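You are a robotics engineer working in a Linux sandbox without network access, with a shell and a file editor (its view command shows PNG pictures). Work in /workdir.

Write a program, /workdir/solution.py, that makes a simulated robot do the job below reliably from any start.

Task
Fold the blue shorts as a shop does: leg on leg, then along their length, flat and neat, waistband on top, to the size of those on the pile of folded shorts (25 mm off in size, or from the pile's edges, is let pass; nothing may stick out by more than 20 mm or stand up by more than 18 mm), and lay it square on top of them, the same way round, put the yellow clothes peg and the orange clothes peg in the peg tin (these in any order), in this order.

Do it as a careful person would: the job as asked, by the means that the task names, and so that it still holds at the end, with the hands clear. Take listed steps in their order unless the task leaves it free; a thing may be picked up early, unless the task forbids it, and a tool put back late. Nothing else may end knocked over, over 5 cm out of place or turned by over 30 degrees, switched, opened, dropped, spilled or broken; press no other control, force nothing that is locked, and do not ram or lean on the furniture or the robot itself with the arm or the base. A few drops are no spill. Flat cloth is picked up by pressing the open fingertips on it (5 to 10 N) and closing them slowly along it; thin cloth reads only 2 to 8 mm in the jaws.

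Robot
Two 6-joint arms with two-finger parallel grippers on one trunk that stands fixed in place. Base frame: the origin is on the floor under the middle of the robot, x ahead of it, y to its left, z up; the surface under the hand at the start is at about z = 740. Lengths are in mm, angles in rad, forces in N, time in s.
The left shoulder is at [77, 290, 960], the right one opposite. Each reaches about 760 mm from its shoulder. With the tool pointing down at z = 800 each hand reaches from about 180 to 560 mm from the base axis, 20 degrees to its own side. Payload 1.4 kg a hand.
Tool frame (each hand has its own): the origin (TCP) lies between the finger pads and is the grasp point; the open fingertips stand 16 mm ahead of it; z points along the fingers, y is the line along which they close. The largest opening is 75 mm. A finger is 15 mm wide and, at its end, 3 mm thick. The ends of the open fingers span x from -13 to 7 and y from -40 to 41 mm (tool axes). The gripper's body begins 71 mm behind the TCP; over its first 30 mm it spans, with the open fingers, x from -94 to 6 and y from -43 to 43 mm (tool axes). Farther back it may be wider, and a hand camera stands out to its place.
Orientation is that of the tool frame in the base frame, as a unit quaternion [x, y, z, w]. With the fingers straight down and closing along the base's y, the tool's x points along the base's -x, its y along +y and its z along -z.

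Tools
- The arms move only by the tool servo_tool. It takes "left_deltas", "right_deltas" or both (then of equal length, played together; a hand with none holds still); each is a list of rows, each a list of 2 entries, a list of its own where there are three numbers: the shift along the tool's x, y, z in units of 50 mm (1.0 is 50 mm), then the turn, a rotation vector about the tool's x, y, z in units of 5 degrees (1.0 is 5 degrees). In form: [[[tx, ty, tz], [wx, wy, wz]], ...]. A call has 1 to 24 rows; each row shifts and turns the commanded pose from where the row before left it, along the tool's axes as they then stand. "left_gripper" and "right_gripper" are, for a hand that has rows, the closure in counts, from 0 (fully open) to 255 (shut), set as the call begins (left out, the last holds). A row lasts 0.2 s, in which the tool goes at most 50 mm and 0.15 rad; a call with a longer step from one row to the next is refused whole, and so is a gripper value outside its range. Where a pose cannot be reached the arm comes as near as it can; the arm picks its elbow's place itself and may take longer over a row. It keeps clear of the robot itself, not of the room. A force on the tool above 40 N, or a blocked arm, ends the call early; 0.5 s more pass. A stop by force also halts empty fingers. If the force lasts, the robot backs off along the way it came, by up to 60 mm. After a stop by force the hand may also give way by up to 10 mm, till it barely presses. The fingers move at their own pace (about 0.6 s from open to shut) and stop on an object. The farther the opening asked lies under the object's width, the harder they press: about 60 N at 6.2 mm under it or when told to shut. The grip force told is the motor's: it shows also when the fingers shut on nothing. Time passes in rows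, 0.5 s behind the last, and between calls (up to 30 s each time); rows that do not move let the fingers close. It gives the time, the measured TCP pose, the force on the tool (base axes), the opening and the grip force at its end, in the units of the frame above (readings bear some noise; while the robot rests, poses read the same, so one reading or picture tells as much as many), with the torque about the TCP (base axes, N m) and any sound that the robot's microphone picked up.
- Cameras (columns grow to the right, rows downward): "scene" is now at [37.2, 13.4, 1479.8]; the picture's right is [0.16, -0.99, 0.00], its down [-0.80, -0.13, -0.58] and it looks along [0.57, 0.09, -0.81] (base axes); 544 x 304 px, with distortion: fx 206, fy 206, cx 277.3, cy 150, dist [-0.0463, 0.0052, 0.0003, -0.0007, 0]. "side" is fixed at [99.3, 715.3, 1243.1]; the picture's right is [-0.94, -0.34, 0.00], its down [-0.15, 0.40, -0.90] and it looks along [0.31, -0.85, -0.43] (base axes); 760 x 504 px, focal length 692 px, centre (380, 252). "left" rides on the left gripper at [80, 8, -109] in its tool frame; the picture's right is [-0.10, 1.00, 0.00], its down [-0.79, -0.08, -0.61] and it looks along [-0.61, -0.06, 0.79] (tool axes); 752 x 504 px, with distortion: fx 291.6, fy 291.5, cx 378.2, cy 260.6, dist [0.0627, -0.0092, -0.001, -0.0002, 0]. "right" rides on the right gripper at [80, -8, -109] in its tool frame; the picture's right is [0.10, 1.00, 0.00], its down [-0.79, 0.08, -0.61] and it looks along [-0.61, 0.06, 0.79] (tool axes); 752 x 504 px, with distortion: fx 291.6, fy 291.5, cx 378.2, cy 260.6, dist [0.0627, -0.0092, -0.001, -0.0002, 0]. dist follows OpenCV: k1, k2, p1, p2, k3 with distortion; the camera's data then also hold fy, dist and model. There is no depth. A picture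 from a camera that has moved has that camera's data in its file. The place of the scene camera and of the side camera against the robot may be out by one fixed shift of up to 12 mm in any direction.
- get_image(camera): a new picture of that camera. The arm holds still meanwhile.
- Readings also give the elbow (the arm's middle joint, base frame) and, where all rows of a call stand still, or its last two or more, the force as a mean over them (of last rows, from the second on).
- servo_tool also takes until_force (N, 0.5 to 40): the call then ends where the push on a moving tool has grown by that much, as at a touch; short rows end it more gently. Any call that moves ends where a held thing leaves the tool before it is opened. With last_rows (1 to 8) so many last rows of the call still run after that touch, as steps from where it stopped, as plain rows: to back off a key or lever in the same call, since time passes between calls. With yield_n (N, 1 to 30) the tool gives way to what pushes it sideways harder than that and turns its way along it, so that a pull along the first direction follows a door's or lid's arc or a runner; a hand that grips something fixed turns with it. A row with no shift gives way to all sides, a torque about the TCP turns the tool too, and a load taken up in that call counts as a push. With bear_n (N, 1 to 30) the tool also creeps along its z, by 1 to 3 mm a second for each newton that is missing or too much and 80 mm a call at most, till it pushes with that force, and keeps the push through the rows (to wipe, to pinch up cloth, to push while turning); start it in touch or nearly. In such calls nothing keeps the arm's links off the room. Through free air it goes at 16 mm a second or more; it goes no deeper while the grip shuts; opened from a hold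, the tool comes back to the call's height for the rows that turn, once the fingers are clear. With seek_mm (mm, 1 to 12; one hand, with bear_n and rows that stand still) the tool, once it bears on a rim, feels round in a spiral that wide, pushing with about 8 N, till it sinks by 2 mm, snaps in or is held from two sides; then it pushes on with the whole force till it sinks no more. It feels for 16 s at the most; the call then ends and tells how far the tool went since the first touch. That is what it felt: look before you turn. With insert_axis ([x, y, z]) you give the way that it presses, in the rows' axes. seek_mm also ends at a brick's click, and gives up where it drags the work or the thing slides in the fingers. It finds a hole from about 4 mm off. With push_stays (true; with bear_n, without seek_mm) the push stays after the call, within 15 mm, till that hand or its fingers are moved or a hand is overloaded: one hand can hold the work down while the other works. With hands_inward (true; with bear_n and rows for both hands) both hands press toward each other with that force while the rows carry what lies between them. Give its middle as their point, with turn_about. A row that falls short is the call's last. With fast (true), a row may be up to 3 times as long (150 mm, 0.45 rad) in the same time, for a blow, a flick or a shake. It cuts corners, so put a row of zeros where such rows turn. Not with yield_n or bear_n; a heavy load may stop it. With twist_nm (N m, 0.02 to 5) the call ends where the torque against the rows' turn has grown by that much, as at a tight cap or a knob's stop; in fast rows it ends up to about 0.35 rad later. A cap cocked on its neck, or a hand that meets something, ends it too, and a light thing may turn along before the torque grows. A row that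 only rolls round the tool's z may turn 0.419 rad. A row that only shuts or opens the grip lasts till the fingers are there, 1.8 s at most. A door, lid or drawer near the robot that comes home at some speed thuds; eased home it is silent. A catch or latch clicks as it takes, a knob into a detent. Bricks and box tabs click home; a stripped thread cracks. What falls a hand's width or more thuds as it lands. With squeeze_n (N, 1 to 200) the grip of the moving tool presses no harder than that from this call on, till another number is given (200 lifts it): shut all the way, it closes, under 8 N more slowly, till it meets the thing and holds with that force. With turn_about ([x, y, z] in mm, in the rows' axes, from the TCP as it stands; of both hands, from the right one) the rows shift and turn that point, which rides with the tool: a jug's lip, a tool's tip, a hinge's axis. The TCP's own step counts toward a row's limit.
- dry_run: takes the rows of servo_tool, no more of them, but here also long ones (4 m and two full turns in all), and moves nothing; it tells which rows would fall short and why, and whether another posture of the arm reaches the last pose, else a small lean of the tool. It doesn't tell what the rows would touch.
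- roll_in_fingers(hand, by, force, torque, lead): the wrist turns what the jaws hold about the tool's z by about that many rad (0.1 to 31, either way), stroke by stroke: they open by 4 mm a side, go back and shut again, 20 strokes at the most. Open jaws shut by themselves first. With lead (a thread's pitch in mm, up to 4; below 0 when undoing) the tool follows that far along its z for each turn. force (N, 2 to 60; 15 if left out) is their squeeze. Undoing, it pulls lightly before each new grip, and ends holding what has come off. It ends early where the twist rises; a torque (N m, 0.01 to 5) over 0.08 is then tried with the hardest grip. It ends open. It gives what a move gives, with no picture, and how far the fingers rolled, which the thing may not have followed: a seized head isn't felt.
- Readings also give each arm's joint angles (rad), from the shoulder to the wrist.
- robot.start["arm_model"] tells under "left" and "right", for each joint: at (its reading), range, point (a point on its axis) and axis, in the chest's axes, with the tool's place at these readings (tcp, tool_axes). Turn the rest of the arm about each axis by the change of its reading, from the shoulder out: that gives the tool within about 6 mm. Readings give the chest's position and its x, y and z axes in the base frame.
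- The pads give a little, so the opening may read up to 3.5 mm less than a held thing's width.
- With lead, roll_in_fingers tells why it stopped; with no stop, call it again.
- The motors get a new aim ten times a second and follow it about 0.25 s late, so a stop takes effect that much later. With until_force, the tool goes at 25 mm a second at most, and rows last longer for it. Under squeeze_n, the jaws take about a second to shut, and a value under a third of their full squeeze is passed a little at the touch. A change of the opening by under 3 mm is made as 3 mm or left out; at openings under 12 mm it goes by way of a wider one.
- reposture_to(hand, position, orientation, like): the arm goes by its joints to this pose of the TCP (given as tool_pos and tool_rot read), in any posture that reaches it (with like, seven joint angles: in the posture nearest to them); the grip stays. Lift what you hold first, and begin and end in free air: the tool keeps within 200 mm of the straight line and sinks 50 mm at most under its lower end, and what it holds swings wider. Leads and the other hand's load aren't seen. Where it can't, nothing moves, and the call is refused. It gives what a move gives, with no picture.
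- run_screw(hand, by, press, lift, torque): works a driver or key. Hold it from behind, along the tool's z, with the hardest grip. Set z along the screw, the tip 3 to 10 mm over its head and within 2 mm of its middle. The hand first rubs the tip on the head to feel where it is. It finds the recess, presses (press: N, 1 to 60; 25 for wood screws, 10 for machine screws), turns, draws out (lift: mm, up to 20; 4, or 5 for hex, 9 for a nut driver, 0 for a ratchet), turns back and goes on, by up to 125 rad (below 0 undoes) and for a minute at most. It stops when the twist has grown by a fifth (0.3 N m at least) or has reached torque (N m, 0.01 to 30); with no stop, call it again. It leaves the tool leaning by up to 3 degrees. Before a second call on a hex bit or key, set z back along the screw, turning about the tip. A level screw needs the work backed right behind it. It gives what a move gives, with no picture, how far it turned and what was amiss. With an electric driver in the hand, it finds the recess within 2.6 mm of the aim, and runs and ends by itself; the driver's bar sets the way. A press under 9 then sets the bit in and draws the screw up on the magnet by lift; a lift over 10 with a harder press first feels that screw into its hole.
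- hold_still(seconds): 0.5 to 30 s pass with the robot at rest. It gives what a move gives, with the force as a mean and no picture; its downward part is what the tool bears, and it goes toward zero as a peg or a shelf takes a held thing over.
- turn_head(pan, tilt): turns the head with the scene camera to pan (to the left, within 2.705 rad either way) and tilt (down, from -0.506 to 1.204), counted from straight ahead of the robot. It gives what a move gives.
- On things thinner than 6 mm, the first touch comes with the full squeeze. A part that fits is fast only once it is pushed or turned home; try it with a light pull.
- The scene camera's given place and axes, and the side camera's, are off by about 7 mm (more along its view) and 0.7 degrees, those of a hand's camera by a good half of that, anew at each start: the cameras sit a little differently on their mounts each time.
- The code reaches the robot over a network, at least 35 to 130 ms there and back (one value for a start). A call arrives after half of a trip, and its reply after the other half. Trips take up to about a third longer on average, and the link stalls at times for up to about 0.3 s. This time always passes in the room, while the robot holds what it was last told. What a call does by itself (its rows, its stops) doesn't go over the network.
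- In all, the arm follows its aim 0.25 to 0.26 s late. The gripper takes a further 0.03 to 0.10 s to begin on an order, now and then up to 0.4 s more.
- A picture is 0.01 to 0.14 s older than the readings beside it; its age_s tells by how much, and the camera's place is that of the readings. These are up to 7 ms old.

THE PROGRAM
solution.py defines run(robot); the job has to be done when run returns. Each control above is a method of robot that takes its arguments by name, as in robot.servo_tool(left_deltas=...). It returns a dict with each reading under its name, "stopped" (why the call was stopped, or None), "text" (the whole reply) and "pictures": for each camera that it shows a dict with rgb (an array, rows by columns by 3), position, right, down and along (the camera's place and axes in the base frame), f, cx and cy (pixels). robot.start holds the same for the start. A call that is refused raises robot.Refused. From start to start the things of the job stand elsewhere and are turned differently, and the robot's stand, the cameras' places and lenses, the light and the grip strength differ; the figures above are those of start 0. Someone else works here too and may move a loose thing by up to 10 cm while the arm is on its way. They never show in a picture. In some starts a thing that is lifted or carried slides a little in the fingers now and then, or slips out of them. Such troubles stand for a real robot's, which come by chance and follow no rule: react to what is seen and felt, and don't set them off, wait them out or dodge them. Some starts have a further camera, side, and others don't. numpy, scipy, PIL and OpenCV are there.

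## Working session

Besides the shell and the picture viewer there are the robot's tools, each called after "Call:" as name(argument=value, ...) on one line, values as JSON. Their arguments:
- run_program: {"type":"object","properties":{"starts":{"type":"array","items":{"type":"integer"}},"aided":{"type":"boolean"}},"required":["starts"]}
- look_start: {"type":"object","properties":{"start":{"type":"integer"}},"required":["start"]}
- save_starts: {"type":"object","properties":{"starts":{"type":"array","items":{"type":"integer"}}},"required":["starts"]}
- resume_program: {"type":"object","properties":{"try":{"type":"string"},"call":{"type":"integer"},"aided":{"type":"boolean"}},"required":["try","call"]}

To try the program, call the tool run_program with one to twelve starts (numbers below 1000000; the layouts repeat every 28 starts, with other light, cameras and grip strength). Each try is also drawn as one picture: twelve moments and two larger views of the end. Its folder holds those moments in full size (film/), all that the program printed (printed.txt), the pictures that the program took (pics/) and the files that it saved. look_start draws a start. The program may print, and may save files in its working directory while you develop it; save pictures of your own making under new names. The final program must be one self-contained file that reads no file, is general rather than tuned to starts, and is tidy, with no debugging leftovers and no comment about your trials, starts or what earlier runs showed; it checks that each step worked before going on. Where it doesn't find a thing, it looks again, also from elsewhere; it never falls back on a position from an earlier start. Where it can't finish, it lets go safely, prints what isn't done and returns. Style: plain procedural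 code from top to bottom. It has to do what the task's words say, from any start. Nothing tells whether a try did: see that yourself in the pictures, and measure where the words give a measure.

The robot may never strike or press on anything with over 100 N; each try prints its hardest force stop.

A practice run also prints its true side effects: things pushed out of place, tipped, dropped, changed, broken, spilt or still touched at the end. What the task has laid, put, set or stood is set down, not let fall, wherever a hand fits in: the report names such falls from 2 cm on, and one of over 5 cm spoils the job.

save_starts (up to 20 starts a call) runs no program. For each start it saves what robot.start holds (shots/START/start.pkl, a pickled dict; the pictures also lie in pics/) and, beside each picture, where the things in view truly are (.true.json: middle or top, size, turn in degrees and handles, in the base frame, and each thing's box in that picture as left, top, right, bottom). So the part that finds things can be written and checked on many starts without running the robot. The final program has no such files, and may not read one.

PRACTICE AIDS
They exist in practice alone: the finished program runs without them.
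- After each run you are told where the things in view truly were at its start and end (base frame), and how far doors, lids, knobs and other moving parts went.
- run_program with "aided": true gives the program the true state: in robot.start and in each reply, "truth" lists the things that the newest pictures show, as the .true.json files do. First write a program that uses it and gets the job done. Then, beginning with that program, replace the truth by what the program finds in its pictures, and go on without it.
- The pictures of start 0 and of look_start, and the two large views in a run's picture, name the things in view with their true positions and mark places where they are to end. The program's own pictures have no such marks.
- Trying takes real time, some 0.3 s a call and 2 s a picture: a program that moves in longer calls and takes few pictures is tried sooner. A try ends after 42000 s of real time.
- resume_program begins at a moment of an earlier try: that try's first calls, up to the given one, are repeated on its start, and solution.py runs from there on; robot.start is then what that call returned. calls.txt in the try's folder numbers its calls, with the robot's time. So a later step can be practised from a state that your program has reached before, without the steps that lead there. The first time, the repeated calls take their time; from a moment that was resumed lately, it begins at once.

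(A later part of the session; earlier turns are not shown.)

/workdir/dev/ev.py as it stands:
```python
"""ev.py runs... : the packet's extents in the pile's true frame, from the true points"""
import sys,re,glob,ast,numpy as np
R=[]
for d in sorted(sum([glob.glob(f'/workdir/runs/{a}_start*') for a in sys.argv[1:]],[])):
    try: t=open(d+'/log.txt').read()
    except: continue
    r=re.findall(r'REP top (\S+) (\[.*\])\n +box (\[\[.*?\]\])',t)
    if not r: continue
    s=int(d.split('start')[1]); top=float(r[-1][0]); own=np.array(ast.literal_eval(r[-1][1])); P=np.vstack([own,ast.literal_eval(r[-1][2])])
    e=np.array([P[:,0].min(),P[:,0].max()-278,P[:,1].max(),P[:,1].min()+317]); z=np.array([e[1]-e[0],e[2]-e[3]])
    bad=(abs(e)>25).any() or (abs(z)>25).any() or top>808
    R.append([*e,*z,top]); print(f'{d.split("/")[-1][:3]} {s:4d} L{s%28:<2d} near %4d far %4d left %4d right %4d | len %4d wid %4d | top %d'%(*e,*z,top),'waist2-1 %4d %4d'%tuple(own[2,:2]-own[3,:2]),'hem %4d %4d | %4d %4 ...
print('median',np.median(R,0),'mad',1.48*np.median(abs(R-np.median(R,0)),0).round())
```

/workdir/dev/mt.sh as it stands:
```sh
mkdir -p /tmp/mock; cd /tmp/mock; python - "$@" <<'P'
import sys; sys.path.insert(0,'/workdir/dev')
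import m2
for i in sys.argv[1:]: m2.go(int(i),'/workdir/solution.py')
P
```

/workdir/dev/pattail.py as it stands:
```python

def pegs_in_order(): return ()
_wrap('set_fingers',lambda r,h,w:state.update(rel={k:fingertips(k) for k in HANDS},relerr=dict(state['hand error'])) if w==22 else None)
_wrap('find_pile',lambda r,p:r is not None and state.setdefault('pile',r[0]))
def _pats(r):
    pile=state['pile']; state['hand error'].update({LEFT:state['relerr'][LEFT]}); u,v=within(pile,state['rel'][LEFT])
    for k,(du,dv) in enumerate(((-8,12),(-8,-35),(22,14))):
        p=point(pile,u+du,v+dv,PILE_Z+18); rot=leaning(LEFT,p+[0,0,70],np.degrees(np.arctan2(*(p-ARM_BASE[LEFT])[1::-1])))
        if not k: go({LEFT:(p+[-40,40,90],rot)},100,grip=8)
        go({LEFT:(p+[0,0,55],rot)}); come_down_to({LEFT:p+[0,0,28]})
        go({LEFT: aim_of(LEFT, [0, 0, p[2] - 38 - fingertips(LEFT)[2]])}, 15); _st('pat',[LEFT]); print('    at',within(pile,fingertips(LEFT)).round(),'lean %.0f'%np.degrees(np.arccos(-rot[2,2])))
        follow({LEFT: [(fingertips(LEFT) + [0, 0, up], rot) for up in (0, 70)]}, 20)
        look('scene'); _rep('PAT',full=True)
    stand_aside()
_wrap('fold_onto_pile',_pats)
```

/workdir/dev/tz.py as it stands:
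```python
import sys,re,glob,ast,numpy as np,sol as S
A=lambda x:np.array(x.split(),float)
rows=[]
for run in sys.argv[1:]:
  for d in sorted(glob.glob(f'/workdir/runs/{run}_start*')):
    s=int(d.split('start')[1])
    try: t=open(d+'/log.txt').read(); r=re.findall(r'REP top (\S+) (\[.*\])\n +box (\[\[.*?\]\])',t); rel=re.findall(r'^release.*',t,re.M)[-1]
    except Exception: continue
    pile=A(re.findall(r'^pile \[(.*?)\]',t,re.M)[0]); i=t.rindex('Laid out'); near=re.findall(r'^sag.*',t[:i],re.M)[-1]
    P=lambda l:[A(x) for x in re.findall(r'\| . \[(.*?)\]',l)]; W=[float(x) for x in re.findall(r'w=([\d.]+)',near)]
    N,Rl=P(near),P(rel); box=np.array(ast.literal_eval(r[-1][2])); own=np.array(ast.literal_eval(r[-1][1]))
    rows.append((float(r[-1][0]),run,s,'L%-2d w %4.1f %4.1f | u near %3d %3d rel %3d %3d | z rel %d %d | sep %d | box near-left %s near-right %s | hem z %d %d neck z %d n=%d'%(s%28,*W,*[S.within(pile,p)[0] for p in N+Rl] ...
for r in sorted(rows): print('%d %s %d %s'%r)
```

```bash
cd /workdir/dev; sed -i "s/^_wrap('find_pile',lambda r,p:r is not None.*/_wrap('lay_out',lambda r,p,v:state.update(pile=p))/" pattail.py; cat sol.py devtail.py pattail.py > ../solution.py; bash mt.sh 8 10 15 20 2>&1 | tail | cut -c1-400
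```

```text
8 t 117 calls 107 pics 21 {'post': (63, 71, 'c'), 'stand': (60, 87, 'c')} []
10 t 116 calls 107 pics 21 {'post': (65, 71, 'c'), 'stand': (54, 83, 'c')} []
15 t 116 calls 107 pics 21 {'post': (102, 71, 'c'), 'stand': (67, 83, 'c')} []
20 t 116 calls 107 pics 21 {'post': (45, 71, 'c'), 'stand': (56, 83, 'c')} []
```

Call:
run_program(starts=[700,702,708,709,710,714,715,719,720,721,724,727], aided=true)

```text
start 700: the program ran to its end; ended at 142 s after 108 calls; force stops 0; side effects: none; picture: runs/059_start700/film.png
truly, at the start (base frame, mm): blue shorts middle [503.0, 260.0, 743.0], its own corners (two of the hem, then the upper outer ends) [[265.0, -57.0, 746.0], [265.0, 577.0, 746.0], [745.0, 458.0, 747.0], [744.0, 65.0, 750.0]], the middle of its top edge [745.0, 260.0, 743.0], 100% lying open; yellow clothes peg middle [325.0, -98.0, 748.0], turned -11.0 degrees; peg tin top [324.0, -249.0, 744.0], turned -90.0 degrees; orange clothes peg middle [333.0, -159.0, 748.0], turned 8.0 degrees; peg tin middle [324.0, -249.0, 765.0], turned -90.0 degrees; folded red shorts middle [547.0, -245.0, 764.0], turned -89.0 degrees; folded beige shorts middle [540.0, -239.0, 748.0], turned -91.0 degrees; red stopper middle [393.0, -445.0, 785.0], turned -90.0 degrees; green stopper middle [445.0, -445.0, 785.0], turned -90.0 degrees; mustard lid middle [506.0, -445.0, 774.0], turned -90.0 degrees
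truly, at the end (base frame, mm): blue shorts middle [528.0, -225.0, 781.0], its own corners (two of the hem, then the upper outer ends) [[616.0, -393.0, 780.0], [611.0, -390.0, 773.0], [669.0, -282.0, 789.0], [687.0, -267.0, 779.0]], the middle of its top edge [670.0, -92.0, 793.0], 31% lying open; yellow clothes peg middle [325.0, -98.0, 748.0], turned -11.0 degrees; peg tin top [324.0, -249.0, 744.0], turned -90.0 degrees; orange clothes peg middle [333.0, -159.0, 748.0], turned 8.0 degrees; red stopper middle [393.0, -445.0, 785.0], turned -90.0 degrees; mustard pot middle [385.0, -555.0, 762.0], turned -90.0 degrees; blue liner middle [385.0, -635.0, 767.0], turned -90.0 degrees; green stopper middle [445.0, -445.0, 785.0], turned -90.0 degrees; mustard lid middle [506.0, -445.0, 774.0], turned -90.0 degrees; peg tin middle [324.0, -249.0, 765.0], turned -90.0 degrees; gallery plate middle [525.0, -582.0, 748.0], turned -90.0 degrees; cruet post middle [565.0, -445.0, 806.0], turned -90.0 degrees

start 702: the program ran to its end; ended at 134 s after 105 calls; force stops 0; side effects: none; picture: runs/059_start702/film.png
truly, at the start (base frame, mm): blue shorts middle [503.0, 310.0, 743.0], its own corners (two of the hem, then the upper outer ends) [[265.0, -7.0, 746.0], [265.0, 627.0, 746.0], [745.0, 508.0, 747.0], [744.0, 115.0, 750.0]], the middle of its top edge [745.0, 310.0, 743.0], 100% lying open; yellow clothes peg middle [286.0, -30.0, 748.0], turned -8.0 degrees; peg tin top [351.0, -243.0, 744.0], turned -67.0 degrees; orange clothes peg middle [262.0, -114.0, 748.0], turned -134.0 degrees; peg tin middle [351.0, -243.0, 765.0], turned -67.0 degrees; red stopper middle [393.0, -395.0, 785.0], turned -90.0 degrees; folded red shorts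 middle [589.0, -171.0, 764.0], turned -85.0 degrees; folded beige shorts middle [583.0, -166.0, 748.0], turned -88.0 degrees; green stopper middle [445.0, -395.0, 785.0], turned -90.0 degrees
truly, at the end (base frame, mm): blue shorts middle [571.0, -151.0, 781.0], its own corners (two of the hem, then the upper outer ends) [[661.0, -323.0, 772.0], [626.0, -286.0, 773.0], [710.0, -203.0, 786.0], [729.0, -183.0, 778.0]], the middle of its top edge [702.0, -10.0, 792.0], 31% lying open; yellow clothes peg middle [286.0, -30.0, 748.0], turned -8.0 degrees; peg tin top [351.0, -243.0, 744.0], turned -67.0 degrees; orange clothes peg middle [262.0, -114.0, 748.0], turned -134.0 degrees; mustard pot middle [385.0, -505.0, 762.0], turned -90.0 degrees; blue liner middle [385.0, -585.0, 767.0], turned -90.0 degrees; red stopper middle [393.0, -395.0, 785.0], turned -90.0 degrees; green stopper middle [445.0, -395.0, 785.0], turned -90.0 degrees; mustard lid middle [506.0, -395.0, 774.0], turned -90.0 degrees; peg tin middle [351.0, -243.0, 765.0], turned -67.0 degrees; gallery plate middle [525.0, -532.0, 748.0], turned -90.0 degrees; cruet post middle [565.0, -395.0, 806.0], turned -90.0 degrees; cruet base middle [500.0, -740.0, 768.0], turned -90.0 degrees

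start 708: the program ran to its end; ended at 156 s after 117 calls; force stops 0; side effects: none; picture: runs/059_start708/film.png
truly, at the start (base frame, mm): blue shorts middle [403.0, 210.0, 743.0], its own corners (two of the hem, then the upper outer ends) [[165.0, -107.0, 746.0], [165.0, 527.0, 746.0], [645.0, 408.0, 747.0], [644.0, 15.0, 750.0]], the middle of its top edge [645.0, 210.0, 743.0], 100% lying open; yellow clothes peg middle [211.0, -161.0, 748.0], turned 6.0 degrees; peg tin top [229.0, -360.0, 744.0], turned -89.0 degrees; orange clothes peg middle [258.0, -270.0, 748.0], turned 8.0 degrees; peg tin middle [229.0, -360.0, 765.0], turned -89.0 degrees; folded red shorts middle [482.0, -279.0, 764.0], turned -91.0 degrees; folded beige shorts middle [476.0, -274.0, 748.0], turned -94.0 degrees; red stopper middle [293.0, -495.0, 785.0], turned -90.0 degrees; green stopper middle [345.0, -495.0, 785.0], turned -90.0 degrees; mustard lid middle [406.0, -495.0, 774.0], turned -90.0 degrees; cruet post middle [465.0, -495.0, 806.0], turned -90.0 degrees; mustard pot middle [285.0, -605.0, 762.0], turned -90.0 degrees
truly, at the end (base frame, mm): blue shorts middle [469.0, -261.0, 781.0], its own corners (two of the hem, then the upper outer ends) [[542.0, -441.0, 780.0], [536.0, -441.0, 768.0], [614.0, -320.0, 785.0], [618.0, -297.0, 778.0]], the middle of its top edge [614.0, -129.0, 791.0], 31% lying open; yellow clothes peg middle [211.0, -161.0, 748.0], turned 6.0 degrees; peg tin top [223.0, -359.0, 744.0], turned -90.0 degrees; orange clothes peg middle [258.0, -270.0, 748.0], turned 8.0 degrees; red stopper middle [293.0, -495.0, 785.0], turned -90.0 degrees; green stopper middle [345.0, -495.0, 785.0], turned -90.0 degrees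; mustard pot middle [285.0, -605.0, 762.0], turned -90.0 degrees; mustard lid middle [406.0, -495.0, 774.0], turned -90.0 degrees; peg tin middle [223.0, -359.0, 765.0], turned -90.0 degrees; blue liner middle [285.0, -685.0, 767.0], turned -90.0 degrees; cruet post middle [465.0, -495.0, 806.0], turned -90.0 degrees; gallery plate middle [425.0, -632.0, 748.0], turned -90.0 degrees; folded red shorts middle [482.0, -279.0, 764.0], turned -91.0 degrees; folded beige shorts middle [477.0, -274.0, 748.0], turned -94.0 degrees; cruet base middle [400.0, -840.0, 768.0], turned -90.0 degrees

start 709: the program ran to its end; ended at 147 s after 106 calls; force stops 0; side effects: none; picture: runs/059_start709/film.png
truly, at the start (base frame, mm): blue shorts middle [453.0, 210.0, 743.0], its own corners (two of the hem, then the upper outer ends) [[215.0, -107.0, 746.0], [215.0, 527.0, 746.0], [695.0, 408.0, 747.0], [694.0, 15.0, 750.0]], the middle of its top edge [695.0, 210.0, 743.0], 100% lying open; yellow clothes peg middle [256.0, -135.0, 748.0], turned -13.0 degrees; peg tin top [344.0, -357.0, 744.0], turned -104.0 degrees; orange clothes peg middle [363.0, -168.0, 748.0], turned 34.0 degrees; peg tin middle [344.0, -357.0, 765.0], turned -104.0 degrees; red stopper middle [343.0, -495.0, 785.0], turned -90.0 degrees; green stopper middle [395.0, -495.0, 785.0], turned -90.0 degrees; folded red shorts middle [614.0, -248.0, 764.0], turned -88.0 degrees; folded beige shorts middle [607.0, -243.0, 748.0], turned -90.0 degrees; mustard lid middle [456.0, -495.0, 774.0], turned -90.0 degrees; cruet post middle [515.0, -495.0, 806.0], turned -90.0 degrees; mustard pot middle [335.0, -605.0, 762.0], turned -90.0 degrees
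truly, at the end (base frame, mm): blue shorts middle [602.0, -224.0, 781.0], its own corners (two of the hem, then the upper outer ends) [[698.0, -402.0, 770.0], [689.0, -388.0, 768.0], [740.0, -260.0, 791.0], [752.0, -268.0, 778.0]], the middle of its top edge [724.0, -76.0, 779.0], 31% lying open; yellow clothes peg middle [256.0, -135.0, 748.0], turned -13.0 degrees; peg tin top [344.0, -357.0, 744.0], turned -104.0 degrees; orange clothes peg middle [363.0, -168.0, 748.0], turned 34.0 degrees; red stopper middle [343.0, -495.0, 785.0], turned -90.0 degrees; green stopper middle [395.0, -495.0, 785.0], turned -90.0 degrees; mustard pot middle [335.0, -605.0, 762.0], turned -90.0 degrees; blue liner middle [335.0, -685.0, 767.0], turned -90.0 degrees; mustard lid middle [456.0, -495.0, 774.0], turned -90.0 degrees; peg tin middle [344.0, -357.0, 765.0], turned -104.0 degrees; cruet post middle [515.0, -495.0, 806.0], turned -90.0 degrees; gallery plate middle [475.0, -632.0, 748.0], turned -90.0 degrees

start 710: the program ran to its end; ended at 132 s after 108 calls; force stops 0; side effects: none; picture: runs/059_start710/film.png
truly, at the start (base frame, mm): blue shorts middle [553.0, 160.0, 743.0], its own corners (two of the hem, then the upper outer ends) [[315.0, -157.0, 746.0], [315.0, 477.0, 746.0], [795.0, 358.0, 747.0], [794.0, -35.0, 750.0]], the middle of its top edge [795.0, 160.0, 743.0], 100% lying open; yellow clothes peg middle [377.0, -183.0, 748.0], turned 7.0 degrees; peg tin top [443.0, -288.0, 744.0], turned -108.0 degrees; orange clothes peg middle [320.0, -256.0, 748.0], turned 3.0 degrees; peg tin middle [443.0, -288.0, 765.0], turned -108.0 degrees; red stopper middle [443.0, -545.0, 785.0], turned -90.0 degrees; green stopper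 middle [495.0, -545.0, 785.0], turned -90.0 degrees; folded red shorts middle [683.0, -305.0, 764.0], turned -87.0 degrees; folded beige shorts middle [677.0, -300.0, 748.0], turned -89.0 degrees; mustard lid middle [556.0, -545.0, 774.0], turned -90.0 degrees
truly, at the end (base frame, mm): blue shorts middle [660.0, -279.0, 780.0], its own corners (two of the hem, then the upper outer ends) [[747.0, -449.0, 777.0], [718.0, -425.0, 773.0], [809.0, -316.0, 789.0], [817.0, -334.0, 777.0]], the middle of its top edge [802.0, -143.0, 776.0], 32% lying open; yellow clothes peg middle [377.0, -185.0, 748.0], turned 4.0 degrees; peg tin top [443.0, -288.0, 744.0], turned -108.0 degrees; orange clothes peg middle [320.0, -256.0, 748.0], turned 3.0 degrees; red stopper middle [443.0, -545.0, 785.0], turned -90.0 degrees; mustard pot middle [435.0, -655.0, 762.0], turned -90.0 degrees; green stopper middle [495.0, -545.0, 785.0], turned -90.0 degrees; blue liner middle [435.0, -735.0, 767.0], turned -90.0 degrees; mustard lid middle [556.0, -545.0, 774.0], turned -90.0 degrees; peg tin middle [443.0, -288.0, 765.0], turned -108.0 degrees

start 714: the program ran to its end; ended at 132 s after 105 calls; force stops 0; side effects: none; picture: runs/059_start714/film.png
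truly, at the start (base frame, mm): blue shorts middle [503.0, 310.0, 743.0], its own corners (two of the hem, then the upper outer ends) [[265.0, -7.0, 746.0], [265.0, 627.0, 746.0], [745.0, 508.0, 747.0], [744.0, 115.0, 750.0]], the middle of its top edge [745.0, 310.0, 743.0], 100% lying open; yellow clothes peg middle [344.0, -61.0, 748.0], turned 2.0 degrees; peg tin top [363.0, -247.0, 744.0], turned -93.0 degrees; orange clothes peg middle [351.0, -130.0, 748.0], turned 9.0 degrees; red stopper middle [393.0, -395.0, 785.0], turned -90.0 degrees; mustard pot middle [385.0, -505.0, 762.0], turned -90.0 degrees; green stopper middle [445.0, -395.0, 785.0], turned -90.0 degrees; blue liner middle [385.0, -585.0, 767.0], turned -90.0 degrees; mustard lid middle [506.0, -395.0, 774.0], turned -90.0 degrees; peg tin middle [363.0, -247.0, 765.0], turned -93.0 degrees; cruet post middle [565.0, -395.0, 806.0], turned -90.0 degrees; gallery plate middle [525.0, -532.0, 748.0], turned -90.0 degrees
truly, at the end (base frame, mm): blue shorts middle [625.0, -150.0, 781.0], its own corners (two of the hem, then the upper outer ends) [[673.0, -341.0, 777.0], [661.0, -338.0, 771.0], [763.0, -208.0, 790.0], [775.0, -217.0, 779.0]], the middle of its top edge [778.0, -25.0, 782.0], 31% lying open; yellow clothes peg middle [344.0, -61.0, 748.0], turned 2.0 degrees; peg tin top [363.0, -247.0, 744.0], turned -93.0 degrees; orange clothes peg middle [351.0, -130.0, 748.0], turned 9.0 degrees; mustard pot middle [385.0, -505.0, 762.0], turned -90.0 degrees; blue liner middle [385.0, -585.0, 767.0], turned -90.0 degrees; red stopper middle [393.0, -395.0, 785.0], turned -90.0 degrees; green stopper middle [445.0, -395.0, 785.0], turned -90.0 degrees; mustard lid middle [506.0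, -395.0, 774.0], turned -90.0 degrees; peg tin middle [363.0, -247.0, 765.0], turned -93.0 degrees; gallery plate middle [525.0, -532.0, 748.0], turned -90.0 degrees; cruet post middle [565.0, -395.0, 806.0], turned -90.0 degrees; cruet base middle [500.0, -740.0, 768.0], turned -90.0 degrees

start 715: the program ran to its end; ended at 146 s after 110 calls; force stops 0; side effects: none; picture: runs/059_start715/film.png
truly, at the start (base frame, mm): blue shorts middle [453.0, 210.0, 743.0], its own corners (two of the hem, then the upper outer ends) [[215.0, -107.0, 746.0], [215.0, 527.0, 746.0], [695.0, 408.0, 747.0], [694.0, 15.0, 750.0]], the middle of its top edge [695.0, 210.0, 743.0], 100% lying open; yellow clothes peg middle [283.0, -146.0, 748.0], turned 12.0 degrees; peg tin top [262.0, -349.0, 744.0], turned -106.0 degrees; orange clothes peg middle [248.0, -207.0, 748.0], turned -1.0 degrees; peg tin middle [262.0, -349.0, 765.0], turned -106.0 degrees; folded red shorts middle [509.0, -272.0, 764.0], turned -90.0 degrees; folded beige shorts middle [503.0, -266.0, 748.0], turned -93.0 degrees; red stopper middle [343.0, -495.0, 785.0], turned -90.0 degrees; green stopper middle [395.0, -495.0, 785.0], turned -90.0 degrees; mustard lid middle [456.0, -495.0, 774.0], turned -90.0 degrees; cruet post middle [515.0, -495.0, 806.0], turned -90.0 degrees
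truly, at the end (base frame, mm): blue shorts middle [490.0, -249.0, 781.0], its own corners (two of the hem, then the upper outer ends) [[570.0, -433.0, 784.0], [557.0, -411.0, 773.0], [630.0, -303.0, 795.0], [645.0, -284.0, 778.0]], the middle of its top edge [632.0, -113.0, 789.0], 31% lying open; yellow clothes peg middle [283.0, -146.0, 748.0], turned 12.0 degrees; peg tin top [262.0, -349.0, 744.0], turned -106.0 degrees; orange clothes peg middle [248.0, -207.0, 748.0], turned -1.0 degrees; red stopper middle [343.0, -495.0, 785.0], turned -90.0 degrees; green stopper middle [395.0, -495.0, 785.0], turned -90.0 degrees; mustard pot middle [335.0, -605.0, 762.0], turned -90.0 degrees; peg tin middle [262.0, -349.0, 765.0], turned -106.0 degrees; mustard lid middle [456.0, -495.0, 774.0], turned -90.0 degrees; blue liner middle [335.0, -685.0, 767.0], turned -90.0 degrees; cruet post middle [515.0, -495.0, 806.0], turned -90.0 degrees; gallery plate middle [475.0, -632.0, 748.0], turned -90.0 degrees; folded red shorts middle [509.0, -272.0, 764.0], turned -91.0 degrees; folded beige shorts middle [503.0, -266.0, 748.0], turned -93.0 degrees

start 719: the program ran to its end; ended at 146 s after 107 calls; force stops 0; side effects: none; picture: runs/059_start719/film.png
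truly, at the start (base frame, mm): blue shorts middle [503.0, 260.0, 743.0], its own corners (two of the hem, then the upper outer ends) [[265.0, -57.0, 746.0], [265.0, 577.0, 746.0], [745.0, 458.0, 747.0], [744.0, 65.0, 750.0]], the middle of its top edge [745.0, 260.0, 743.0], 100% lying open; yellow clothes peg middle [347.0, -91.0, 748.0], turned -3.0 degrees; peg tin top [404.0, -246.0, 744.0], turned -89.0 degrees; orange clothes peg middle [337.0, -153.0, 748.0], turned -22.0 degrees; peg tin middle [404.0, -246.0, 765.0], turned -89.0 degrees; red stopper middle [393.0, -445.0, 785.0], turned -90.0 degrees; green stopper middle [445.0, -445.0, 785.0], turned -90.0 degrees; folded red shorts middle [630.0, -233.0, 764.0], turned -92.0 degrees; folded beige shorts middle [624.0, -227.0, 748.0], turned -94.0 degrees; mustard lid middle [506.0, -445.0, 774.0], turned -90.0 degrees; cruet post middle [565.0, -445.0, 806.0], turned -90.0 degrees
truly, at the end (base frame, mm): blue shorts middle [611.0, -209.0, 781.0], its own corners (two of the hem, then the upper outer ends) [[670.0, -400.0, 783.0], [661.0, -391.0, 774.0], [754.0, -260.0, 787.0], [763.0, -274.0, 780.0]], the middle of its top edge [762.0, -82.0, 784.0], 32% lying open; yellow clothes peg middle [347.0, -91.0, 748.0], turned -3.0 degrees; peg tin top [402.0, -246.0, 744.0], turned -90.0 degrees; orange clothes peg middle [337.0, -153.0, 748.0], turned -22.0 degrees; red stopper middle [393.0, -445.0, 785.0], turned -90.0 degrees; mustard pot middle [385.0, -555.0, 762.0], turned -90.0 degrees; green stopper middle [445.0, -445.0, 785.0], turned -90.0 degrees; blue liner middle [385.0, -635.0, 767.0], turned -90.0 degrees; mustard lid middle [506.0, -445.0, 774.0], turned -90.0 degrees; cruet post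 middle [565.0, -445.0, 806.0], turned -90.0 degrees; peg tin middle [402.0, -246.0, 765.0], turned -90.0 degrees; gallery plate middle [525.0, -582.0, 748.0], turned -90.0 degrees

start 720: the program ran to its end; ended at 135 s after 108 calls; force stops 0; side effects: none; picture: runs/059_start720/film.png
truly, at the start (base frame, mm): blue shorts middle [503.0, 260.0, 743.0], its own corners (two of the hem, then the upper outer ends) [[265.0, -57.0, 746.0], [265.0, 577.0, 746.0], [745.0, 458.0, 747.0], [744.0, 65.0, 750.0]], the middle of its top edge [745.0, 260.0, 743.0], 100% lying open; yellow clothes peg middle [321.0, -96.0, 748.0], turned 6.0 degrees; peg tin top [335.0, -281.0, 744.0], turned -58.0 degrees; orange clothes peg middle [406.0, -152.0, 748.0], turned -1.0 degrees; red stopper middle [393.0, -445.0, 785.0], turned -90.0 degrees; green stopper middle [445.0, -445.0, 785.0], turned -90.0 degrees; mustard pot middle [385.0, -555.0, 762.0], turned -90.0 degrees; peg tin middle [335.0, -281.0, 765.0], turned -58.0 degrees; blue liner middle [385.0, -635.0, 767.0], turned -90.0 degrees; mustard lid middle [506.0, -445.0, 774.0], turned -90.0 degrees; cruet post middle [565.0, -445.0, 806.0], turned -90.0 degrees; gallery plate middle [525.0, -582.0, 748.0], turned -90.0 degrees
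truly, at the end (base frame, mm): blue shorts middle [644.0, -211.0, 781.0], its own corners (two of the hem, then the upper outer ends) [[703.0, -396.0, 782.0], [697.0, -392.0, 777.0], [776.0, -284.0, 786.0], [795.0, -273.0, 779.0]], the middle of its top edge [800.0, -99.0, 797.0], 31% lying open; yellow clothes peg middle [321.0, -96.0, 748.0], turned 6.0 degrees; peg tin top [335.0, -281.0, 744.0], turned -58.0 degrees; orange clothes peg middle [406.0, -152.0, 748.0], turned -1.0 degrees; red stopper middle [393.0, -445.0, 785.0], turned -90.0 degrees; mustard pot middle [385.0, -555.0, 762.0], turned -90.0 degrees; green stopper middle [445.0, -445.0, 785.0], turned -90.0 degrees; blue liner middle [385.0, -635.0, 767.0], turned -90.0 degrees; peg tin middle [335.0, -281.0, 765.0], turned -58.0 degrees; mustard lid middle [506.0, -445.0, 774.0], turned -90.0 degrees; cruet post middle [565.0, -445.0, 806.0], turned -90.0 degrees; gallery plate middle [525.0, -582.0, 748.0], turned -90.0 degrees

start 721: the program ran to its end; ended at 133 s after 106 calls; force stops 0; side effects: none; picture: runs/059_start721/film.png
truly, at the start (base frame, mm): blue shorts middle [553.0, 210.0, 743.0], its own corners (two of the hem, then the upper outer ends) [[315.0, -107.0, 746.0], [315.0, 527.0, 746.0], [795.0, 408.0, 747.0], [794.0, 15.0, 750.0]], the middle of its top edge [795.0, 210.0, 743.0], 100% lying open; yellow clothes peg middle [351.0, -143.0, 748.0], turned 14.0 degrees; peg tin top [353.0, -331.0, 744.0], turned -83.0 degrees; orange clothes peg middle [392.0, -205.0, 748.0], turned -17.0 degrees; peg tin middle [353.0, -331.0, 765.0], turned -83.0 degrees; folded red shorts middle [611.0, -267.0, 764.0], turned -88.0 degrees; folded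 beige shorts middle [604.0, -262.0, 748.0], turned -90.0 degrees; red stopper middle [443.0, -495.0, 785.0], turned -90.0 degrees; green stopper middle [495.0, -495.0, 785.0], turned -90.0 degrees; mustard lid middle [556.0, -495.0, 774.0], turned -90.0 degrees; cruet post middle [615.0, -495.0, 806.0], turned -90.0 degrees
truly, at the end (base frame, mm): blue shorts middle [590.0, -252.0, 781.0], its own corners (two of the hem, then the upper outer ends) [[672.0, -423.0, 786.0], [658.0, -428.0, 773.0], [738.0, -299.0, 792.0], [748.0, -289.0, 779.0]], the middle of its top edge [728.0, -113.0, 796.0], 31% lying open; yellow clothes peg middle [352.0, -147.0, 748.0], turned 7.0 degrees; peg tin top [353.0, -331.0, 744.0], turned -83.0 degrees; orange clothes peg middle [392.0, -205.0, 748.0], turned -17.0 degrees; red stopper middle [443.0, -495.0, 785.0], turned -90.0 degrees; peg tin middle [353.0, -331.0, 765.0], turned -83.0 degrees; mustard pot middle [435.0, -605.0, 762.0], turned -90.0 degrees; green stopper middle [495.0, -495.0, 785.0], turned -90.0 degrees; blue liner middle [435.0, -685.0, 767.0], turned -90.0 degrees; mustard lid middle [556.0, -495.0, 774.0], turned -90.0 degrees

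start 724: the program ran to its end; ended at 145 s after 106 calls; force stops 0; side effects: none; picture: runs/059_start724/film.png
truly, at the start (base frame, mm): blue shorts middle [503.0, 360.0, 743.0], its own corners (two of the hem, then the upper outer ends) [[265.0, 43.0, 746.0], [265.0, 677.0, 746.0], [745.0, 558.0, 747.0], [744.0, 165.0, 750.0]], the middle of its top edge [745.0, 360.0, 743.0], 100% lying open; yellow clothes peg middle [353.0, -9.0, 748.0], turned 8.0 degrees; peg tin top [398.0, -229.0, 744.0], turned -83.0 degrees; orange clothes peg middle [346.0, -113.0, 748.0], turned -15.0 degrees; peg tin middle [398.0, -229.0, 765.0], turned -83.0 degrees; red stopper middle [393.0, -345.0, 785.0], turned -90.0 degrees; green stopper middle [445.0, -345.0, 785.0], turned -90.0 degrees; mustard lid middle [506.0, -345.0, 774.0], turned -90.0 degrees; folded red shorts middle [645.0, -125.0, 764.0], turned -86.0 degrees; folded beige shorts middle [638.0, -120.0, 748.0], turned -89.0 degrees
truly, at the end (base frame, mm): blue shorts middle [628.0, -105.0, 781.0], its own corners (two of the hem, then the upper outer ends) [[709.0, -286.0, 783.0], [698.0, -287.0, 772.0], [766.0, -155.0, 789.0], [785.0, -140.0, 779.0]], the middle of its top edge [761.0, 33.0, 796.0], 31% lying open; yellow clothes peg middle [353.0, -9.0, 748.0], turned 8.0 degrees; peg tin top [398.0, -229.0, 744.0], turned -83.0 degrees; orange clothes peg middle [346.0, -113.0, 748.0], turned -15.0 degrees; blue liner middle [385.0, -535.0, 767.0], turned -90.0 degrees; mustard pot middle [385.0, -455.0, 762.0], turned -90.0 degrees; red stopper middle [393.0, -345.0, 785.0], turned -90.0 degrees; green stopper middle [445.0, -345.0, 785.0], turned -90.0 degrees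; mustard lid middle [506.0, -345.0, 774.0], turned -90.0 degrees; gallery plate middle [525.0, -482.0, 748.0], turned -90.0 degrees; peg tin middle [398.0, -229.0, 765.0], turned -83.0 degrees; cruet base middle [500.0, -690.0, 768.0], turned -90.0 degrees; cruet post middle [565.0, -345.0, 806.0], turned -90.0 degrees

start 727: the program ran to its end; ended at 146 s after 108 calls; force stops 0; side effects: none; picture: runs/059_start727/film.png
truly, at the start (base frame, mm): blue shorts middle [503.0, 210.0, 743.0], its own corners (two of the hem, then the upper outer ends) [[265.0, -107.0, 746.0], [265.0, 527.0, 746.0], [745.0, 408.0, 747.0], [744.0, 15.0, 750.0]], the middle of its top edge [745.0, 210.0, 743.0], 100% lying open; yellow clothes peg middle [326.0, -130.0, 748.0], turned -4.0 degrees; peg tin top [334.0, -337.0, 744.0], turned -116.0 degrees; orange clothes peg middle [331.0, -222.0, 748.0], turned -4.0 degrees; peg tin middle [334.0, -337.0, 765.0], turned -116.0 degrees; folded red shorts middle [571.0, -278.0, 764.0], turned -90.0 degrees; folded beige shorts middle [564.0, -273.0, 748.0], turned -92.0 degrees; red stopper middle [393.0, -495.0, 785.0], turned -90.0 degrees; green stopper middle [445.0, -495.0, 785.0], turned -90.0 degrees; mustard lid middle [506.0, -495.0, 774.0], turned -90.0 degrees
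truly, at the end (base frame, mm): blue shorts middle [552.0, -256.0, 781.0], its own corners (two of the hem, then the upper outer ends) [[624.0, -445.0, 782.0], [616.0, -437.0, 777.0], [690.0, -302.0, 790.0], [704.0, -303.0, 780.0]], the middle of its top edge [687.0, -114.0, 788.0], 31% lying open; yellow clothes peg middle [326.0, -130.0, 748.0], turned -4.0 degrees; peg tin top [333.0, -337.0, 744.0], turned -116.0 degrees; orange clothes peg middle [331.0, -222.0, 748.0], turned -4.0 degrees; red stopper middle [393.0, -495.0, 785.0], turned -90.0 degrees; green stopper middle [445.0, -495.0, 785.0], turned -90.0 degrees; mustard pot middle [385.0, -605.0, 762.0], turned -90.0 degrees; peg tin middle [333.0, -337.0, 765.0], turned -116.0 degrees; blue liner middle [385.0, -685.0, 767.0], turned -90.0 degrees; mustard lid middle [506.0, -495.0, 774.0], turned -90.0 degrees; cruet post middle [565.0, -495.0, 806.0], turned -90.0 degrees; gallery plate middle [525.0, -632.0, 748.0], turned -90.0 degrees
```

```bash
cd /workdir/dev; R=$(ls ../runs | tail -1 | cut -c1-3); python ev.py $R; python tz.py $R; for d in ../runs/${R}_*; do echo $d $(grep "REP top\|PAT top" $d/log.txt | awk '{print $3}') $(grep "^pat" $d/log.txt | grep -o "Fz=[-0-9]*") $(grep "    at" $d/log.txt | tr -s ' ') "cut:" $(grep -c "cut short" $d/log.txt); done
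```

```text
059  700 L0  near    0 far    1 left   -5 right   10 | len    1 wid  -15 | top 799 waist2-1  -20  -14 hem  205 -307 |  200 -304 n=1 
059  702 L2  near   -3 far    4 left    4 right    2 | len    7 wid    2 | top 804 waist2-1  -19  -18 hem  203 -315 |  172 -275 n=1 
059  708 L8  near   -1 far   -3 left    2 right   -2 | len   -2 wid    4 | top 806 waist2-1   -3  -23 hem  202 -319 |  196 -319 n=1 
059  709 L9  near   11 far    4 left   10 right    2 | len   -7 wid    8 | top 802 waist2-1  -12    7 hem  224 -315 |  215 -301 n=1 
059  710 L10 near    0 far   -7 left    5 right   12 | len   -7 wid   -7 | top 805 waist2-1   -7   18 hem  195 -305 |  168 -280 n=1 
059  714 L14 near  -12 far    0 left    3 right   -9 | len   12 wid   12 | top 800 waist2-1  -12    9 hem  183 -326 |  170 -324 n=1 
059  715 L15 near   -4 far   -3 left   11 right   -1 | len    1 wid   12 | top 804 waist2-1  -15  -19 hem  203 -318 |  189 -296 n=1 
059  719 L19 near   -7 far   -6 left    0 right   -7 | len    1 wid    7 | top 802 waist2-1   -8   13 hem  185 -324 |  175 -315 n=1 
059  720 L20 near   -8 far   -3 left   -2 right    1 | len    5 wid   -3 | top 800 waist2-1  -18  -12 hem  194 -316 |  188 -312 n=1 
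059  721 L21 near   -9 far   -3 left   -4 right   -4 | len    6 wid    0 | top 800 waist2-1  -11   -8 hem  195 -316 |  180 -321 n=1 
059  724 L24 near  -10 far    0 left    4 right   -6 | len   10 wid   10 | top 801 waist2-1  -20  -12 hem  192 -323 |  181 -323 n=1 
059  727 L27 near   -9 far   -6 left    6 right   -8 | len    3 wid   14 | top 800 waist2-1  -14    1 hem  192 -325 |  184 -316 n=1 
median [ -5.5  -3.    3.5  -1.5   2.    5.5 801.5] mad [5.92 4.44 4.44 5.92 5.92 8.88 2.96]
799 059 700 L0  w  8.4  4.6 | u near  25  27 rel   7   0 | z rel 795 784 | sep 204 | box near-left [266  -5 783] near-right [  0  -5 782] | hem z 781 773 neck z 793 n=1
800 059 714 L14 w  6.2  7.1 | u near  24  33 rel  13   6 | z rel 790 790 | sep 211 | box near-left [ 20   3 777] near-right [ -12 -257  787] | hem z 777 771 neck z 782 n=1
800 059 720 L20 w  6.7  6.7 | u near  23  22 rel  10   6 | z rel 785 788 | sep 213 | box near-left [ 11  -2 778] near-right [  -8 -270  773] | hem z 782 777 neck z 798 n=1
800 059 721 L21 w  5.9  7.0 | u near  29  26 rel   2   5 | z rel 787 789 | sep 210 | box near-left [263  -4 787] near-right [  8  -7 788] | hem z 786 774 neck z 796 n=1
800 059 727 L27 w  7.4  7.0 | u near  24  23 rel  23   8 | z rel 798 789 | sep 211 | box near-left [ 12   3 786] near-right [  -9 -268  776] | hem z 782 777 neck z 788 n=1
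801 059 724 L24 w  7.7  7.4 | u near  26  36 rel  16   6 | z rel 794 789 | sep 209 | box near-left [267  -3 788] near-right [ 23   4 774] | hem z 783 773 neck z 797 n=1
802 059 709 L9  w  7.2  5.3 | u near  27  24 rel  26   9 | z rel 799 792 | sep 214 | box near-left [261  10 780] near-right [ 13 -10 789] | hem z 770 768 neck z 780 n=1
802 059 719 L19 w  6.4  7.0 | u near  24  27 rel  15   2 | z rel 790 791 | sep 215 | box near-left [  7   0 785] near-right [  -7 -270  779] | hem z 783 774 neck z 784 n=1
804 059 702 L2  w  6.2  5.1 | u near  25  27 rel  12   5 | z rel 786 790 | sep 207 | box near-left [273  -5 782] near-right [ 25   4 778] | hem z 772 773 neck z 792 n=1
804 059 715 L15 w  7.1  6.9 | u near  23  27 rel  27   5 | z rel 789 784 | sep 224 | box near-left [258  11 782] near-right [  4 -10 790] | hem z 784 773 neck z 789 n=1
805 059 710 L10 w  6.6  5.1 | u near  34  32 rel  14   0 | z rel 792 789 | sep 205 | box near-left [266   5 785] near-right [  8  -1 794] | hem z 777 773 neck z 777 n=1
806 059 708 L8  w  7.1  7.5 | u near  26  32 rel  20  10 | z rel 793 793 | sep 216 | box near-left [ 14 -11 797] near-right [  -1 -284  774] | hem z 781 768 neck z 792 n=1
../runs/059_start700 821.0 799.0 799.0 799.0 799.0 Fz=10 Fz=8 Fz=10 at [ 10. -37.] lean 25 at [ 7. -82.] lean 35 at [ 36. -30.] lean 30 cut: 1
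../runs/059_start702 828.0 804.0 805.0 802.0 800.0 Fz=11 Fz=9 Fz=12 at [ 9. -21.] lean 20 at [ 13. -72.] lean 30 at [ 39. -15.] lean 25 cut: 0
../runs/059_start708 827.0 806.0 807.0 804.0 802.0 Fz=11 Fz=7 Fz=11 at [ 20. -24.] lean 20 at [ 18. -74.] lean 30 at [ 50. -25.] lean 25 cut: 1
../runs/059_start709 818.0 802.0 803.0 801.0 800.0 Fz=8 Fz=8 Fz=10 at [ 37. -33.] lean 40 at [ 33. -78.] lean 45 at [ 65. -29.] lean 45 cut: 0
../runs/059_start710 829.0 805.0 802.0 803.0 800.0 Fz=5 Fz=7 Fz=5 at [ 18. -38.] lean 55 at [ 16. -85.] lean 60 at [ 46. -32.] lean 60 cut: 1
../runs/059_start714 825.0 800.0 803.0 801.0 805.0 Fz=11 Fz=8 Fz=7 at [ 16. -17.] lean 25 at [ 19. -68.] lean 35 at [ 49. -18.] lean 30 cut: 0
../runs/059_start715 832.0 804.0 801.0 801.0 800.0 Fz=13 Fz=8 Fz=14 at [ 30. -18.] lean 25 at [ 27. -68.] lean 30 at [ 51. -11.] lean 25 cut: 2
../runs/059_start719 818.0 802.0 807.0 800.0 800.0 Fz=10 Fz=6 Fz=7 at [ 24. -22.] lean 35 at [ 19. -68.] lean 40 at [ 49. -17.] lean 40 cut: 0
../runs/059_start720 813.0 800.0 803.0 799.0 799.0 Fz=10 Fz=4 Fz=6 at [ 15. -24.] lean 40 at [ 14. -71.] lean 45 at [ 46. -20.] lean 45 cut: 0
../runs/059_start721 816.0 800.0 803.0 800.0 799.0 Fz=11 Fz=10 Fz=8 at [ 9. -36.] lean 35 at [ 7. -79.] lean 45 at [ 33. -26.] lean 40 cut: 0
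../runs/059_start724 828.0 801.0 804.0 800.0 800.0 Fz=12 Fz=11 Fz=8 at [ 19. -23.] lean 25 at [ 17. -68.] lean 30 at [ 51. -19.] lean 30 cut: 0
../runs/059_start727 816.0 800.0 804.0 799.0 799.0 Fz=8 Fz=8 Fz=6 at [ 29. -31.] lean 35 at [ 23. -74.] lean 40 at [ 54. -26.] lean 40 cut: 0
```

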